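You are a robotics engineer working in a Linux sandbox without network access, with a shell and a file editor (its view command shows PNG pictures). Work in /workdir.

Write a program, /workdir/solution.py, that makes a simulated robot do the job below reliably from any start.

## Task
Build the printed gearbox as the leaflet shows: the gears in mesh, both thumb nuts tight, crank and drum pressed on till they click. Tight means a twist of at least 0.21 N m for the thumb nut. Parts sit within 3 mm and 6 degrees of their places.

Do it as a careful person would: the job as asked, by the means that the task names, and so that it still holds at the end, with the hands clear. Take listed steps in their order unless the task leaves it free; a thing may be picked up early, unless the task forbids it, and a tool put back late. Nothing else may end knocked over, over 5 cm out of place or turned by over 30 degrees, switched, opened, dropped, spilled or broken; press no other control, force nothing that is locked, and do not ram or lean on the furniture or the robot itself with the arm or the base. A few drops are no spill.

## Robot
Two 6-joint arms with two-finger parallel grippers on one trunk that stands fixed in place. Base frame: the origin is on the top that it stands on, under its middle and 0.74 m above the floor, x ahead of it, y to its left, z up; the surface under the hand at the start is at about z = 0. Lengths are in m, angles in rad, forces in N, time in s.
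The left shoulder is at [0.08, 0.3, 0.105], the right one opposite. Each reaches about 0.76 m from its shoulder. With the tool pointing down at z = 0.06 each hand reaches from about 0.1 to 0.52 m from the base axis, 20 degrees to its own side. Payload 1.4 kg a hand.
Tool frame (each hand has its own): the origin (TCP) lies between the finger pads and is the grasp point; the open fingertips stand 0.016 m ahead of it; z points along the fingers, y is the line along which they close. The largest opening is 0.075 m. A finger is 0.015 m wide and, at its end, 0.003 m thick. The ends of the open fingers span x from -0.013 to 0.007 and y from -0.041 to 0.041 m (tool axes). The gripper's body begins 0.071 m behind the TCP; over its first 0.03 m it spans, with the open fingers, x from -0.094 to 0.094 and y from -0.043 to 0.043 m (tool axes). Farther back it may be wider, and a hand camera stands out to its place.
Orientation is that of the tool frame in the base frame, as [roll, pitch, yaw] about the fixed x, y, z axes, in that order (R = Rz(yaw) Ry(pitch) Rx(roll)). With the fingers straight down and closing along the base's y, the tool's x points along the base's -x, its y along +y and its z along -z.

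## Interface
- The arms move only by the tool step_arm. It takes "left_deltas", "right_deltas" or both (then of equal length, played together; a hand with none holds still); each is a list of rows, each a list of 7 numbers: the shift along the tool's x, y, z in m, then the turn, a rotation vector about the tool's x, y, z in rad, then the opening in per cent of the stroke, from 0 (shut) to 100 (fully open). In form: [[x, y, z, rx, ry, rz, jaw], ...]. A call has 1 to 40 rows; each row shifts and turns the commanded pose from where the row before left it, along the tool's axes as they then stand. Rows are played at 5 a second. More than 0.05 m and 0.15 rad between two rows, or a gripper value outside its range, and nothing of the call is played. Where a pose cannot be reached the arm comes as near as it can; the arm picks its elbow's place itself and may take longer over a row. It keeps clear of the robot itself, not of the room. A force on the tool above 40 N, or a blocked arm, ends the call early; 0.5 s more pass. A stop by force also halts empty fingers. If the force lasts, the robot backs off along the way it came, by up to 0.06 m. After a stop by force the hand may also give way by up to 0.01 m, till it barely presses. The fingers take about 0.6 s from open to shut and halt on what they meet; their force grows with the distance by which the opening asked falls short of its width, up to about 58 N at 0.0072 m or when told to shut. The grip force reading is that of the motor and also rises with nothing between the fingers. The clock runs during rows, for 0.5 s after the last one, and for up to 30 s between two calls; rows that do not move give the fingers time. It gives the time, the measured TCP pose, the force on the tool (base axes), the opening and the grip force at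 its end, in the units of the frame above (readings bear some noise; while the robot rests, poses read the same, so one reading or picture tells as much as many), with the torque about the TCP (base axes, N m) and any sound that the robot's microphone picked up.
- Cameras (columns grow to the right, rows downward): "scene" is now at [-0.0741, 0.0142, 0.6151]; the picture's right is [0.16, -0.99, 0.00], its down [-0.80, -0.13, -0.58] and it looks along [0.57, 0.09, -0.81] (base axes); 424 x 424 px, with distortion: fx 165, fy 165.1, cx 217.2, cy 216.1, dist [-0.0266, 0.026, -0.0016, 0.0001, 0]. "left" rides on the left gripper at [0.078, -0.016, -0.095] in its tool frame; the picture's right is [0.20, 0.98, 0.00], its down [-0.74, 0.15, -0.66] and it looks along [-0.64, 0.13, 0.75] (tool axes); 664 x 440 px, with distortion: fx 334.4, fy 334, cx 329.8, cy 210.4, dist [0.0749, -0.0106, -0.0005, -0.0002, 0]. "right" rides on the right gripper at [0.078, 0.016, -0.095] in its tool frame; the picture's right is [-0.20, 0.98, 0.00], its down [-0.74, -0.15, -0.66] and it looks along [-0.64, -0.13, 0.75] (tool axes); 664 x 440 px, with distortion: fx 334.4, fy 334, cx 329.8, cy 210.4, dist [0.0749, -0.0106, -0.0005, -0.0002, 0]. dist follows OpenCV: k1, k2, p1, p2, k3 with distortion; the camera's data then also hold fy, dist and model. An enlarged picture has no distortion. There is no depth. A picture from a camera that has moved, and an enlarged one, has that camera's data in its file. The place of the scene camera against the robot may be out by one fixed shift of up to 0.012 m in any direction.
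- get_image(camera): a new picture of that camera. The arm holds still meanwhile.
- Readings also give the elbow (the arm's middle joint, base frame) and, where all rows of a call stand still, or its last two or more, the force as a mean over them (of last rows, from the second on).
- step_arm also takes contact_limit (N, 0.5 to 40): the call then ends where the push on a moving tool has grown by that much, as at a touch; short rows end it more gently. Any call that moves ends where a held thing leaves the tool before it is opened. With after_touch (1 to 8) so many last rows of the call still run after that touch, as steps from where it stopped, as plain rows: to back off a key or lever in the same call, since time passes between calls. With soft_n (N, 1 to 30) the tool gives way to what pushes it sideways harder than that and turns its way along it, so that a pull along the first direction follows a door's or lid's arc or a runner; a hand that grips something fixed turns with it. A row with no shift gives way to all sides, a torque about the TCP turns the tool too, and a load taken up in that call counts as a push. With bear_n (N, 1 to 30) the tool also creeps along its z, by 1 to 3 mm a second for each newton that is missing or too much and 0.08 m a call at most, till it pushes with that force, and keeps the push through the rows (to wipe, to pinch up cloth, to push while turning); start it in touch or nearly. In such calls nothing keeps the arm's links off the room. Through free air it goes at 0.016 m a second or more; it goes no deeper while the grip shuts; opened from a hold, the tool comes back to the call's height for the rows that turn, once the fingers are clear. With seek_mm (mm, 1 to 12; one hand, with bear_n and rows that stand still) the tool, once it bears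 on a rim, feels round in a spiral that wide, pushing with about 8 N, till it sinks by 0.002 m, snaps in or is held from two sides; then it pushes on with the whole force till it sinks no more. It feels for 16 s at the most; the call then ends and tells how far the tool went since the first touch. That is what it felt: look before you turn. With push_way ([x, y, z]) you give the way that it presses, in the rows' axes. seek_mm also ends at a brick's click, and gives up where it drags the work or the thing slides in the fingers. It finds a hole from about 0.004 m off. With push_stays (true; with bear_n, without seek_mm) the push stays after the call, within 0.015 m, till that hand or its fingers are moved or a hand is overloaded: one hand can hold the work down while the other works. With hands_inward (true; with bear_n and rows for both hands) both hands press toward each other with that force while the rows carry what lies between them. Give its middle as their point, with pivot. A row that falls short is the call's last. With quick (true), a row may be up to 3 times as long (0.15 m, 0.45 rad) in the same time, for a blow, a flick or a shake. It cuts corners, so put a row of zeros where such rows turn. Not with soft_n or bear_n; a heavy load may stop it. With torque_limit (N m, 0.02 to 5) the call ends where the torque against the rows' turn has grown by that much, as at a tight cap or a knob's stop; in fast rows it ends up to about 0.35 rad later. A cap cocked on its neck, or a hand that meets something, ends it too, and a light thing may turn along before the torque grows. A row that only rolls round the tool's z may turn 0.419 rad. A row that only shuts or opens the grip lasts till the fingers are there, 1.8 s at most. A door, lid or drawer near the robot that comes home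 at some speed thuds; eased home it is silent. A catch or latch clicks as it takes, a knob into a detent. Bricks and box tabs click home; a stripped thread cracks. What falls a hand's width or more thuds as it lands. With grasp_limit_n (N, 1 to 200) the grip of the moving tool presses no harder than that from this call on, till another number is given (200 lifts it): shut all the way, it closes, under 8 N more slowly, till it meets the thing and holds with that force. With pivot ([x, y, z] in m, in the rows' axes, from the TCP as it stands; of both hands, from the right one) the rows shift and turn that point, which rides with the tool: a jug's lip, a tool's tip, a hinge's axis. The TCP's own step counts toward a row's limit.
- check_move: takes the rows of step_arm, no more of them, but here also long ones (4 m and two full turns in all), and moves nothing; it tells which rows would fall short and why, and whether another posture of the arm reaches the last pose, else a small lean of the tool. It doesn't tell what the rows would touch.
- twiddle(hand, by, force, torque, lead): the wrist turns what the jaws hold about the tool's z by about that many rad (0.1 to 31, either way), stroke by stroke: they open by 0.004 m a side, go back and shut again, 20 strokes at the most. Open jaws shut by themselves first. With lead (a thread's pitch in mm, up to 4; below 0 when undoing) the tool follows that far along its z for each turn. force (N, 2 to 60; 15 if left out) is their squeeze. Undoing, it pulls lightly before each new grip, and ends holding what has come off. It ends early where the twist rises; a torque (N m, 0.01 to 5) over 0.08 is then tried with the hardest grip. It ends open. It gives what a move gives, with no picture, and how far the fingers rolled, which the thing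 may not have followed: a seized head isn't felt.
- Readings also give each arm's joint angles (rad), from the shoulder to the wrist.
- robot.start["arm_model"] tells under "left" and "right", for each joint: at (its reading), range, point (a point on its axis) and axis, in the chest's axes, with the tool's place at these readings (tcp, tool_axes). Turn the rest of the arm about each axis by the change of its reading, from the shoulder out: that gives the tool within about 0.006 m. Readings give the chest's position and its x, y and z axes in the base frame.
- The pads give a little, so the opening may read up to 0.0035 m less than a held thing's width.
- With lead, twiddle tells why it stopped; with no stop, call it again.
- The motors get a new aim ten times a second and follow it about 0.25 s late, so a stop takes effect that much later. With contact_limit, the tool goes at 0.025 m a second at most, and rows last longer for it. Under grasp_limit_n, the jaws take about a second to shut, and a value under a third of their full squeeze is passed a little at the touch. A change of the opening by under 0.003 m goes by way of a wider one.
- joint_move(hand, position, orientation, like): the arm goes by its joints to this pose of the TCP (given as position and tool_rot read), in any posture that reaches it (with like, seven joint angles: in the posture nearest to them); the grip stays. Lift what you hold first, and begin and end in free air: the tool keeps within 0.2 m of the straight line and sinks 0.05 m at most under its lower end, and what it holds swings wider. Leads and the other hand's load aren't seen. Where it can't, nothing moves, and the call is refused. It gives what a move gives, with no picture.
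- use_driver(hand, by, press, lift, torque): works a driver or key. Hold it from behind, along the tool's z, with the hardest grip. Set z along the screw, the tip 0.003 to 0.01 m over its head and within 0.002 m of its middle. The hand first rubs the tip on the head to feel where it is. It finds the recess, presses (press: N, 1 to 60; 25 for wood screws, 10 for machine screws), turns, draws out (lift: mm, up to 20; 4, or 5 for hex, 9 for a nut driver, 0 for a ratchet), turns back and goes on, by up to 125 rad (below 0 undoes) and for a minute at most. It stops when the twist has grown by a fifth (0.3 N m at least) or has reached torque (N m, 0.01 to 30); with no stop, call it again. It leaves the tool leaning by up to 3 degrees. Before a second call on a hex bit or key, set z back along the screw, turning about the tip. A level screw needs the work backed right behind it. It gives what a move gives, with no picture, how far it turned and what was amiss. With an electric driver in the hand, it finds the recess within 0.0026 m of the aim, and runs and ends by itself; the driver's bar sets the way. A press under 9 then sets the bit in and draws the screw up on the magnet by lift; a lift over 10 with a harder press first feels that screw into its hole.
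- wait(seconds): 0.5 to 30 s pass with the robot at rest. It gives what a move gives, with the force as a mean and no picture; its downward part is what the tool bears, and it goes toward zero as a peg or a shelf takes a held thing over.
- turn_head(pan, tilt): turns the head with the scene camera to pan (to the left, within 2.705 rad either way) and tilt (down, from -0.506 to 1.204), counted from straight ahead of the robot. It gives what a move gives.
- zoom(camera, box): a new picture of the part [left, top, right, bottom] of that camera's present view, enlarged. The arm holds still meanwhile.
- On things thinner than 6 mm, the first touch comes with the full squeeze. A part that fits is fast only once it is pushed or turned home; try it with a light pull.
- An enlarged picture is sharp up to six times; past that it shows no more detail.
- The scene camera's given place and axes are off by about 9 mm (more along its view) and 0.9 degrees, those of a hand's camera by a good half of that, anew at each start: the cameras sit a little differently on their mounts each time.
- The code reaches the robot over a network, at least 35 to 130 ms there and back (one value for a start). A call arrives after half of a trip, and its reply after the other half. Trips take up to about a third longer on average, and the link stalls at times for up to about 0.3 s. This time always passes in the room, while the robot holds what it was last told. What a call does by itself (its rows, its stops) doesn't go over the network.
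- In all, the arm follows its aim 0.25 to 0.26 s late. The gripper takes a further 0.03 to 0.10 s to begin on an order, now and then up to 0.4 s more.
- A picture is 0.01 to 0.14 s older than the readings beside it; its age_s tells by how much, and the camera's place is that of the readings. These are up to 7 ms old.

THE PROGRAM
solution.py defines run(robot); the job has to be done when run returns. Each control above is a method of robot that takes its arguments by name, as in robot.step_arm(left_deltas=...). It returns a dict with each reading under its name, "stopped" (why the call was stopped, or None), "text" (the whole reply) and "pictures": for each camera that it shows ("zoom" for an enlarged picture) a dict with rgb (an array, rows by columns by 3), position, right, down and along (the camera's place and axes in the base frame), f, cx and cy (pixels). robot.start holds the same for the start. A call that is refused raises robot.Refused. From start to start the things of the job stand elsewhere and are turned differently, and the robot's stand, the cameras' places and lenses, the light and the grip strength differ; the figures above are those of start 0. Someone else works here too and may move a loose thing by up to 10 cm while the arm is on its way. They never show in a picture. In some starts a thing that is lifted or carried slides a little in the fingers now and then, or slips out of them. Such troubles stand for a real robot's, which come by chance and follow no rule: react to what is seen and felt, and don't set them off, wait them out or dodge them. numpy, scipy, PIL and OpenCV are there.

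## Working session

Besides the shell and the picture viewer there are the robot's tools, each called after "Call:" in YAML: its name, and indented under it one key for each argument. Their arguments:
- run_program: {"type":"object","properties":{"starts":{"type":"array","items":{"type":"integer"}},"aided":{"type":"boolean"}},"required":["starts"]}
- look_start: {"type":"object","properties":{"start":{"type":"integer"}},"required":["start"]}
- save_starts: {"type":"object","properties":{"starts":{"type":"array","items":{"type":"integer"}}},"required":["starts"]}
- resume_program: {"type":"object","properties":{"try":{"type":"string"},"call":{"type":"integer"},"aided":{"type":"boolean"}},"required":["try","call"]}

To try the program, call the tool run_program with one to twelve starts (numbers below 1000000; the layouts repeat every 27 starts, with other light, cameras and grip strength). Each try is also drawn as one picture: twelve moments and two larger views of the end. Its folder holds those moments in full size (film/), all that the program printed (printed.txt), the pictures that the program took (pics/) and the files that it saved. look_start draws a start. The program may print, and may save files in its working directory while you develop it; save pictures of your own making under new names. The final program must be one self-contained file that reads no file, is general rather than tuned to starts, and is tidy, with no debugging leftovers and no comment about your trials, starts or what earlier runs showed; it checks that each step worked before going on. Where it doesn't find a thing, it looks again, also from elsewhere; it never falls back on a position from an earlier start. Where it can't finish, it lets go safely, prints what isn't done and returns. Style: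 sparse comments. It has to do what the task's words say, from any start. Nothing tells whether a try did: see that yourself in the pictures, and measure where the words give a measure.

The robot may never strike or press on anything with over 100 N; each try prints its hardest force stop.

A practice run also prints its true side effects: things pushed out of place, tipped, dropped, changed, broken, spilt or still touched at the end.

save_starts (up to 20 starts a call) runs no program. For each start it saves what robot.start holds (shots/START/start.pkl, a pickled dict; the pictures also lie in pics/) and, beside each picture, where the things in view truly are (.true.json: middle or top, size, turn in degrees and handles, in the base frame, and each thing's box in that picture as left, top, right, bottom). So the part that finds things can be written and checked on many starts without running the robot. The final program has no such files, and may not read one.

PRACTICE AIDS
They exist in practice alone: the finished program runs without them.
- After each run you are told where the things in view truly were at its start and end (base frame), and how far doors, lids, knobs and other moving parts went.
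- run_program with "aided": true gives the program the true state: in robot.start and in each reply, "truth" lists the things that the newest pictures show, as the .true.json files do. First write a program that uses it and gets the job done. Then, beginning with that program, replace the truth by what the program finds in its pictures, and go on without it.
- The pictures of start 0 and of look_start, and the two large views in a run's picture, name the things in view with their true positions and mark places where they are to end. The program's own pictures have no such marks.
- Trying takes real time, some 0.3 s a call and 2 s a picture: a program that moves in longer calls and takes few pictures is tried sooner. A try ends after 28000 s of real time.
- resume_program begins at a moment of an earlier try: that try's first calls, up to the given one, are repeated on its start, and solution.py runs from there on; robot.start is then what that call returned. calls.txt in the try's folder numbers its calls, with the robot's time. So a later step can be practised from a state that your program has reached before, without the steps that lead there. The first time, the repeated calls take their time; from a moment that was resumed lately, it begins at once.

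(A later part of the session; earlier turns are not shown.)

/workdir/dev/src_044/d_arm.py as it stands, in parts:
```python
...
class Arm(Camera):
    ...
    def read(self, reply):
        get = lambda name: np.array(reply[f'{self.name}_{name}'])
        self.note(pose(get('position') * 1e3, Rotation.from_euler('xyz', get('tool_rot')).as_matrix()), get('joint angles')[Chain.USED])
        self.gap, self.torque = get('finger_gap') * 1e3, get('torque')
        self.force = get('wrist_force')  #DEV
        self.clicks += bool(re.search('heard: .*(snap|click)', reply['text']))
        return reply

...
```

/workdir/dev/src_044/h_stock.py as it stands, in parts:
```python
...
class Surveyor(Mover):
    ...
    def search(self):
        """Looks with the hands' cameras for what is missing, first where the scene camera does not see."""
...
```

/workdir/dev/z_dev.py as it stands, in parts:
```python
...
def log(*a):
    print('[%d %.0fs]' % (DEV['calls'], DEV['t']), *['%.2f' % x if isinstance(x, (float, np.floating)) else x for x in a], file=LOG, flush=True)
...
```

```bash
cd /workdir; python3 - <<'EOF'
import glob,re
for f in sorted(glob.glob('runs/03[6-9]_start*/log.txt')+glob.glob('runs/04*_start*/log.txt')):
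    L=open(f).read().split('\n'); out=[]
    for i,l in enumerate(L):
        m=re.search(r'STEP (.*?) (left|right) cost ([\d.]+)',l)
        if m and float(m[3])>24:
            nxt=next((x for x in L[i+1:] if 'TROUBLE' in x or ' gap ' in x),'')
            out.append('%s %.0f%s %s'%(m[1].split()[0][:6],float(m[3]),'A'*('ASTRAY' in l),'ok' if ' gap ' in nxt and 'TROUBLE' not in L[L.index(nxt)+1] else re.search(r'TROUBLE (\w+)|$',nxt)[1]))
    if out: print(f.split('/')[1],'; '.join(out[:9]), '...%d'%len(out) if len(out)>9 else '')
EOF
```

```text
036_start1 long 31A ok; crank 35A NoWay; crank 32A ok 
036_start2 thumb 34A ok 
036_start6 output 26A ok 
036_start9 crank 33A NoWay; crank 37A NoWay; crank 41A NoWay; crank 45A NoWay; crank 49A NoWay; crank 53A NoWay; crank 57A NoWay; crank 61A NoWay; crank 65A NoWay ...18
037_start54 input 25 NoWay; input 29 NoWay; input 31 NoWay; input 34 NoWay; input 36 NoWay; input 39 NoWay; input 41 NoWay; input 44 NoWay; input 45 NoWay ...40
037_start57 pillar 34A None; pillar 35A NoWay; pillar 40A NoWay; pillar 37A Stopped; pillar 37A ok 
037_start63 pillar 26A NoWay; pillar 29A NoWay; pillar 33A NoWay; pillar 37A NoWay; pillar 40A NoWay; pillar 41A NoWay; pillar 45A NoWay; pillar 47A NoWay; pillar 50A NoWay ...35
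041_start105 thumb 29A ok; thumb 29A ok 
042_start0 windin 29A NoWay; windin 29A NoWay; windin 30A NoWay; windin 30A NoWay; windin 30A NoWay; windin 31A NoWay; windin 32A NoWay; windin 33A NoWay; windin 33A NoWay ...152
042_start10 windin 28A ok; windin 28A ok 
042_start4 windin 29A ok; windin 28A ok 
042_start7 windin 28A ok; windin 28A ok 
043_start0 windin 29A ok; windin 28A ok 
043_start13 windin 29A ok; windin 29A ok 
043_start19 windin 28A ok; windin 28A ok 
043_start2 windin 29A ok; windin 29A ok 
043_start5 windin 28A ok 
043_start7 windin 28A ok; windin 29A ok; windin 29A ok; windin 29A NoWay; windin 29A NoWay; windin 30A ok 
044_start113 crank 32A ok 
045_start125 input 32 NoWay; input 36 NoWay; input 39 NoWay; input 42 NoWay; input 45 NoWay; input 48 NoWay; input 51 NoWay; input 55 NoWay; input 58 NoWay ...74
045_start128 windin 28A ok 
045_start130 thumb 29A None; thumb 29A ok 
045_start133 pillar 35A ok; windin 29A ok 
045_start134 thumb 33A None; thumb 31A Trouble; thumb 29A ok 
```

```bash
cd /workdir; wc -l src/*; cat src/i_job.py
```

```text
   155 src/a_geom.py
   331 src/b_vision.py
    86 src/c_parts.py
   312 src/d_arm.py
   203 src/e_find.py
   109 src/f_room.py
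   233 src/g_motion.py
   306 src/h_stock.py
   223 src/i_job.py
   285 src/j_build.py
  2243 total


WHEELS, PINION_PHASE = ('double gear', 'output gear'), {'input pinion': 0., 'double gear': 9 * DEG}
SNAPPING = ('crank', 'winding drum')
RELAY = 5.
# How a part may be let go over the table: its lean and its height.
RELEASES = [*product((0, 6, 13, 20, 28, 38, 48, 58, 72), [0]), (58, 12), (72, 12), (72, 24), *product((90, 97, 103, 120, 140, 160), [0])]
# after: what it costs to bring the part to its seat in each of the grasps.
Plan = namedtuple('Plan', 'cost arm part hold tilt way after')


def lift_of(step):
    """How far above its seat a part first meets what it goes on."""
    return (68 if step.kind in ('cover', *SNAPPING) else TOPS[step.spot]) - step.height


class Picker(Surveyor):
    """Takes parts from the table."""

    def driver(self):
        return [Part('input pinion', np.eye(4)), *[part for part in self.built if part.kind in PINION_PHASE]][-1]

    def step_of(self, kind):
        return next(step for step in STEPS[len(self.built):] if step.kind == kind)

    def seat_poses(self, step):
        spins = {'cover': np.array([0, np.pi]), 'crank': np.zeros(1)}.get(step.kind, YAWS)
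        if step.kind in WHEELS:
            # A gap of the wheel has to face a tooth of the pinion that drives it.
            spins = (9 + 18 * np.arange(20)) * DEG - (yaw_of(self.driver().T) + PINION_PHASE[self.driver().kind]) / 2
        return self.base @ flat(*SPOTS.get(step.spot, (0, 0)), step.height, spins)

    def pick_costs(self, arm, part, hold, tilt):
        """Ways down to a part, each as the grasp and two poses above it, and their costs."""
        G, righting = rescue_grasps(part, hold, tilt) if part.needs_rescue else (part.T @ grasps(part.kind, tilt), 0)
        top = np.ptp(apply(part.T, SHAPES[part.kind].vertices)[:, 2]) - (1.5 if part.needs_rescue else hold.height)
        ways = np.stack([G @ flat(0, 0, -back) for back in (0, top / 2 + 4, top + 22)], 1)
        costs = self.costs(arm, ways, self.obstacles(arm, part), part.opening(hold))
        if part.needs_rescue:
            balls, body = hand_balls(hold.width + 3, arm.mount), [block(flat(x, 0), 0, 0, r, z, 0) for x, r, z in COLUMNS[part.kind]]
            costs[clearance(body, apply(inv(part.T) @ ways[:, :2], balls[:, :3]), balls[:, 3]).min(1) < -1] = np.inf
            lean = np.maximum(np.maximum(righting / DEG - 50, (-62 if part.kind in WHEELS else -38) - righting / DEG), 0)
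            costs += np.abs(righting) * 2 + lean / 10 + 8 * np.searchsorted(FALLS[part.kind][:2], lean) + part.holds(tilt).index(hold)
        return ways, costs

    def place_costs(self, arm, grasp, step):
        seats, lift = self.seat_poses(step), lift_of(step) + 11
        ways = np.stack([shifted(seats @ grasp, UP * up) for up in (3.5, lift / 2, lift)], 1)
        cost = self.costs(arm, ways, self.obstacles(arm), HOLDS[step.kind].width + 8)
        cost += 2 * (1 - self.view_of_base(arm, ways[:, 2])) ** 2
        tilt = lean_of(-grasp)
        return seats, ways, cost + np.exp((tilt / DEG - 26) / 4) + 2 * RELAY * (tilt > STEEP and step.kind in STEEP_HOLDS)

    def onward(self, arm, step, tilt):
        """What it costs to bring a part to its seat in each grasp, at worst by way of the table."""
        tried = grasps(step.kind, tilt)[:None if step.kind == 'crank' and abs(tilt) < STEEP else 1]
        return np.minimum([self.place_costs(arm, grasp, step)[2].min() for grasp in tried], RELAY) + 5 * tilt ** 2

    def plan(self, parts, step, onward):
        """The easiest pick of one of the parts; onward keeps what has been worked out."""
        best = Plan(np.inf, *[None] * 6)
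        for tilt, arm, part in product(TILTS, self.arms, parts):
            if not part.needs_rescue and 5 * tilt ** 2 < best.cost and (arm, tilt) not in onward:
                onward[arm, tilt] = self.onward(arm, step, tilt)
            after = RELAY if part.needs_rescue else onward.get((arm, tilt), np.inf)
            for hold in part.holds(tilt) * int(np.min(after) < best.cost):
                ways, costs = self.pick_costs(arm, part, hold, tilt)
                costs += after
                if costs.min() < best.cost:
                    best = Plan(costs.min(), arm, part, hold, tilt, ways[costs.argmin()], after)
        return best

    def clearing(self, parts, step, cost):
        """The pick of another loose part, if taking it away makes one of these much easier to get."""
        apart = lambda other: min(clearance(blocks_of(other.kind, other.T), part.middle[None] * (1, 1, 0), 0) for part in parts)
        loose, near = self.loose, sorted((other for other in self.loose if other not in parts and apart(other) < 70), key=apart)
        self.loose = [other for other in loose if other not in near]
        gain = cost - self.plan(parts, step, {}).cost if near else 0
        self.loose = loose
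        plans = (self.plan([other], self.step_of(other.kind), {}) for other in near if gain > 10)
        return next((plan for plan in plans if plan.cost < 16), None)

    def pushes(self, arm, part):
        """Ways for the shut fingers to push a part into the open, each as the poses above, behind and past it, and their costs."""
        R = np.concatenate([tool_down(YAWS[::2, None], tilt) @ rot((side, 0, 0)) for tilt, side in product(np.arange(-.6, .9, .2), (-.4, 0, .4))])
        around, corners = self.obstacles(self.arms[0], part) + self.obstacles(self.arms[1], part), apply(part.T, SHAPES[part.kind].vertices)
        for ahead in rot(UP * YAWS[::2, None])[:, 0]:
            room = [clearance(around, (part.middle + ahead * way)[None], 0) for way in (0, 20, 45)]
            if room[1] > room[0] - 1 and room[2] > room[0] + 4:
                tip = part.middle + ahead * (((corners - part.middle) @ ahead).min() - 9)
                behind = pose((*tip[:2], underside(part.kind, part.T) + 6) - R @ (2, 0, 16), R)
                ways = np.stack([behind @ flat(0, 0, -np.ptp(corners[:, 2]) - 15), behind, shifted(behind, ahead * 54)], 1)
                costs = self.costs(arm, ways[:, :2], self.obstacles(arm), 1) + 12 * np.exp((room[0] - room[2]) / 15)
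                ok = costs < 30
                if ok.any():
                    costs[ok] += self.costs(arm, np.stack([ways[ok, 1:].mean(1), ways[ok, 2]], 1), self.obstacles(arm, part), 1)
                    yield costs[ok].min(), arm, ways[ok][costs[ok].argmin()]

    def fetch(self, step):
        """Picks up a fallen part of this kind, else the one that is easiest to bring to its seat, or first what
        lies in its way. Gives the arm that holds it."""
        for astray in (True, False):
            parts = [part for part in self.loose if part.kind == step.kind and part.astray == astray]
            plan = self.plan(parts, step, {})
            if parts and plan.cost > 20:
                plan = self.clearing(parts, step, min(plan.cost, 99)) or plan
            if plan.arm:
                log('STEP', *step[:2], plan.arm.name, 'cost', float(plan.cost), 'tilt', plan.tilt / DEG, plan.hold[:3], pz(plan.part.T), 'ASTRAY' * bool(astray), ('CLEARING ' + plan.part.kind) * (plan.part not in parts))  #DEV
                with self.trying(plan.arm, plan.way[0]):
                    self.pick(*plan)
                return plan.arm
        for part in [part for part in self.loose if part.kind == step.kind]:
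            self.mislay(part, self.loose)
        self.stale = True
        raise Trouble(f'no {step.kind} is in reach')

    def pick(self, cost, arm, part, hold, tilt, way, after):
        kind, blocks, hover = part.kind, self.obstacles(arm, part), arm.chain.solve(way[-1])
        arm.opening = opening = part.opening(hold)
        above = self.rise(arm, hover, blocks)[-1]
        if self.leeway(arm, hover, blocks, opening) < 25 and self.in_view(arm, arm.chain.forward(above), part.middle[None]):
            self.travel(arm, above, way[::-2])
            if self.sight_part(arm, part) > 25:
                raise NoWay(f'the {kind} has been moved')
        self.travel(arm, way[-1], way[:1])
        for look in range(5):
            moved = self.sight_part(arm, part)
            if moved > 25:
                raise NoWay(f'the {kind} has been moved')
            ways, costs = self.pick_costs(arm, part, hold, tilt)
            costs += after + 4 * np.linalg.norm(ways[:, 0, :3, :3] - arm.T[:3, :3], axis=(1, 2)) ** 2
            grasp, near, hover = ways[costs.argmin()]
            if costs.min() > 1.4 * cost + 8:
                raise NoWay(f'the {kind} cannot be taken this way')
            if look and moved < 2.5:
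                break
            arm.line(hover @ flat(0, 0, 10), speed=15)
        arm.line(near, grasp, speed=10)
        arm.settle(grasp, PAD)
        log('  grasp miss', apply(inv(grasp), apply(arm.T, PAD)) - PAD)  #DEV
        arm.grip(0)
        log('  gap', float(arm.gap), 'of', hold.width)  #DEV
        if not hold.width - 5 < arm.gap < hold.width + 3:
            arm.grip(opening)
            arm.line(hover, speed=15)
            raise Trouble(f'the fingers missed the {kind}')
        self.loose.remove(part)
        H = inv(arm.T) @ part.T
        H = shifted(H, (0, -apply(H, (hold.x, 0, hold.height))[1], 0))
        arm.held = Part(kind, right_way_up(kind, H, -UP) if kind in REVERSIBLE else H, astray=part.astray)
        arm.line(shifted(arm.T, UP * 4), shifted(arm.T, UP * 30) if part.astray else hover, speed=15)

    def sight_held(self, arm):
        """Finds how the part lies in the fingers; tells whether it was seen."""
        part = arm.held
        view = arm.look(middle_of(part.kind, arm.T @ part.T), SHAPES[part.kind].radius + 12)
        T = arm.T @ part.T
        if part.kind == 'cover':
            fit = fit_plate(view, SHAPES['cover'], T, (2, 3, 1, 3, 1.5, 2))
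        else:
            slides = np.array([(0, 0, 0), (0, 0, 4), (0, 0, -4), (0, 0, 8), (0, 0, -8), (4, 0, 0), (-4, 0, 0)]) @ arm.T[:3, :3].T
            fit = locate(view, part.kind, T, (2, 2, 8, 2, 2, 2), 3, slides)
        snap('held', view, fit)  #DEV
        log('  held', part.kind, 'share', fit.share, 'n', int(fit.count), 'support', fit.support, 'moved', twist(inv(T) @ fit.T) / np.repeat([DEG, 1], 3), 'lean', lean_of(fit.T) / DEG, truth(part.kind, middle_of(part.kind, fit.T)))  #DEV
        if fit.share > .4:
            part.T = inv(arm.T) @ fit.T
        return fit.share > .4

    def rests(self, arm, step):
        """Ways to leave the held part on the table, the best first: cost, how it will lie, and the tool's poses there and above."""
        kind, grasp, blocks = arm.held.kind, inv(arm.held.T), self.obstacles(arm)
        cells, width = self.room.cells(35), min(SHAPES[kind].radius, 42)
        places = flat(0, 0, 0, YAWS[::2]) + pose(cells[:, None]) - np.eye(4)
        spine = apply(places, box(np.linspace(-1, 1, 5) * (SHAPES[kind].radius - width), [0], [4]))
        room, aside = (clearance(things, spine, width) for things in (blocks, BODY + self.room.walls))
        ease = np.min([((np.linalg.norm(cells[:, :2] - other.chain.foot, axis=1) - 290) / 90) ** 2 + self.onward(other, step, 0).min() for other in self.arms], 0)
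        ease += (np.maximum(150 - cells[:, 0], 0) / 30) ** 2
        bare = self.room.space(spine).min(-1) - width
        cramp = 4 * np.exp(-np.abs(room) / 20) + 20 * np.exp(-np.abs(aside) / 25) + 6 * np.exp(-np.abs(bare) / 12)
        ease = np.where((room > 10) & (bare > 10), ease[:, None] + cramp, np.inf)
        best = np.argsort(ease.min(1))[:60]
        places, ease = places[best], ease[best]
        options, askew = [], lean_of(-grasp) / DEG
        pivot = unit(grasp[:3, 1] * (1, 1, 0)) * np.copysign(1, np.cross(UP, grasp[:3, 2]) @ grasp[:3, 1])
        for lean, height in RELEASES:
            fall = np.searchsorted(FALLS[kind][:2], lean)
            risk = lean / 6 + 12 * fall + height / 5
            if (not lean or askew > max(lean, 37)) and not (height and fall) and (len(options) < 8 or risk < options[7][0]):
                released, lying = (resting(kind, rot(pivot * angle * DEG)) for angle in (lean, FALLS[kind][1 + fall] * bool(fall)))
                ways = np.stack([shifted(places @ released @ grasp, UP * lift) for lift in (height, 35)], 2)
                costs = self.costs(arm, ways.reshape(-1, 2, 4, 4), blocks, arm.gap + 10).reshape(ways.shape[:2]) + ease + risk
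                options += [(cost.min(), Part(kind, place[cost.argmin()] @ lying, astray=bool(fall)), way[cost.argmin()])
                            for cost, place, way in zip(costs, places, ways) if cost.min() < np.inf]
                options.sort(key=lambda option: option[0])
        return options[:12]

    def set_down(self, arm):
        """Puts the held part, as nearly upright as may be, on a free patch of the table from where it can be brought to its seat."""
        kind, onward = arm.held.kind, {}
        step = self.step_of(kind)
        options = self.rests(arm, step)
        if not options:
            raise Trouble(f'there is no room for the {kind}')
        _, part, way = min(options, key=lambda option: option[0] + min(self.plan([option[1]], step, onward).cost, 40))
        planned = way[0] @ arm.held.T
        log('SET DOWN', kind, pz(planned), 'cost', float(_), 'tool tilt', lean_of(-way[0]) / DEG, 'will lie', pz(part.T))  #DEV
        with self.trying(arm, way[0]):
            self.travel(arm, way[1], way[:1])
            self.sight_held(arm)
            T = way[0] @ arm.held.T
            T = pose(T[:3, 3], rot(np.clip(np.cross(T[:3, 2], planned[:3, 2]), -.15, .15)) @ T[:3, :3])
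            goal = shifted(T, UP * (underside(kind, planned) - underside(kind, T))) @ inv(arm.held.T)
            arm.line(shifted(goal, UP * 8), speed=10)
            arm.line(shifted(goal, UP * -3), speed=6, free=False)
        self.loose.append(part)
        self.facing[kind] = part.T[:3, 2]
        if lean_of(planned) > 25 * DEG:
            self.mislay(part, self.loose)
        arm.grip(arm.gap + 20)
        arm.line(shifted(arm.T, UP * 3) @ flat(0, 0, -35), speed=15, free=False)

    def holder(self):
        return next((arm for arm in self.arms if arm.held), None)
```

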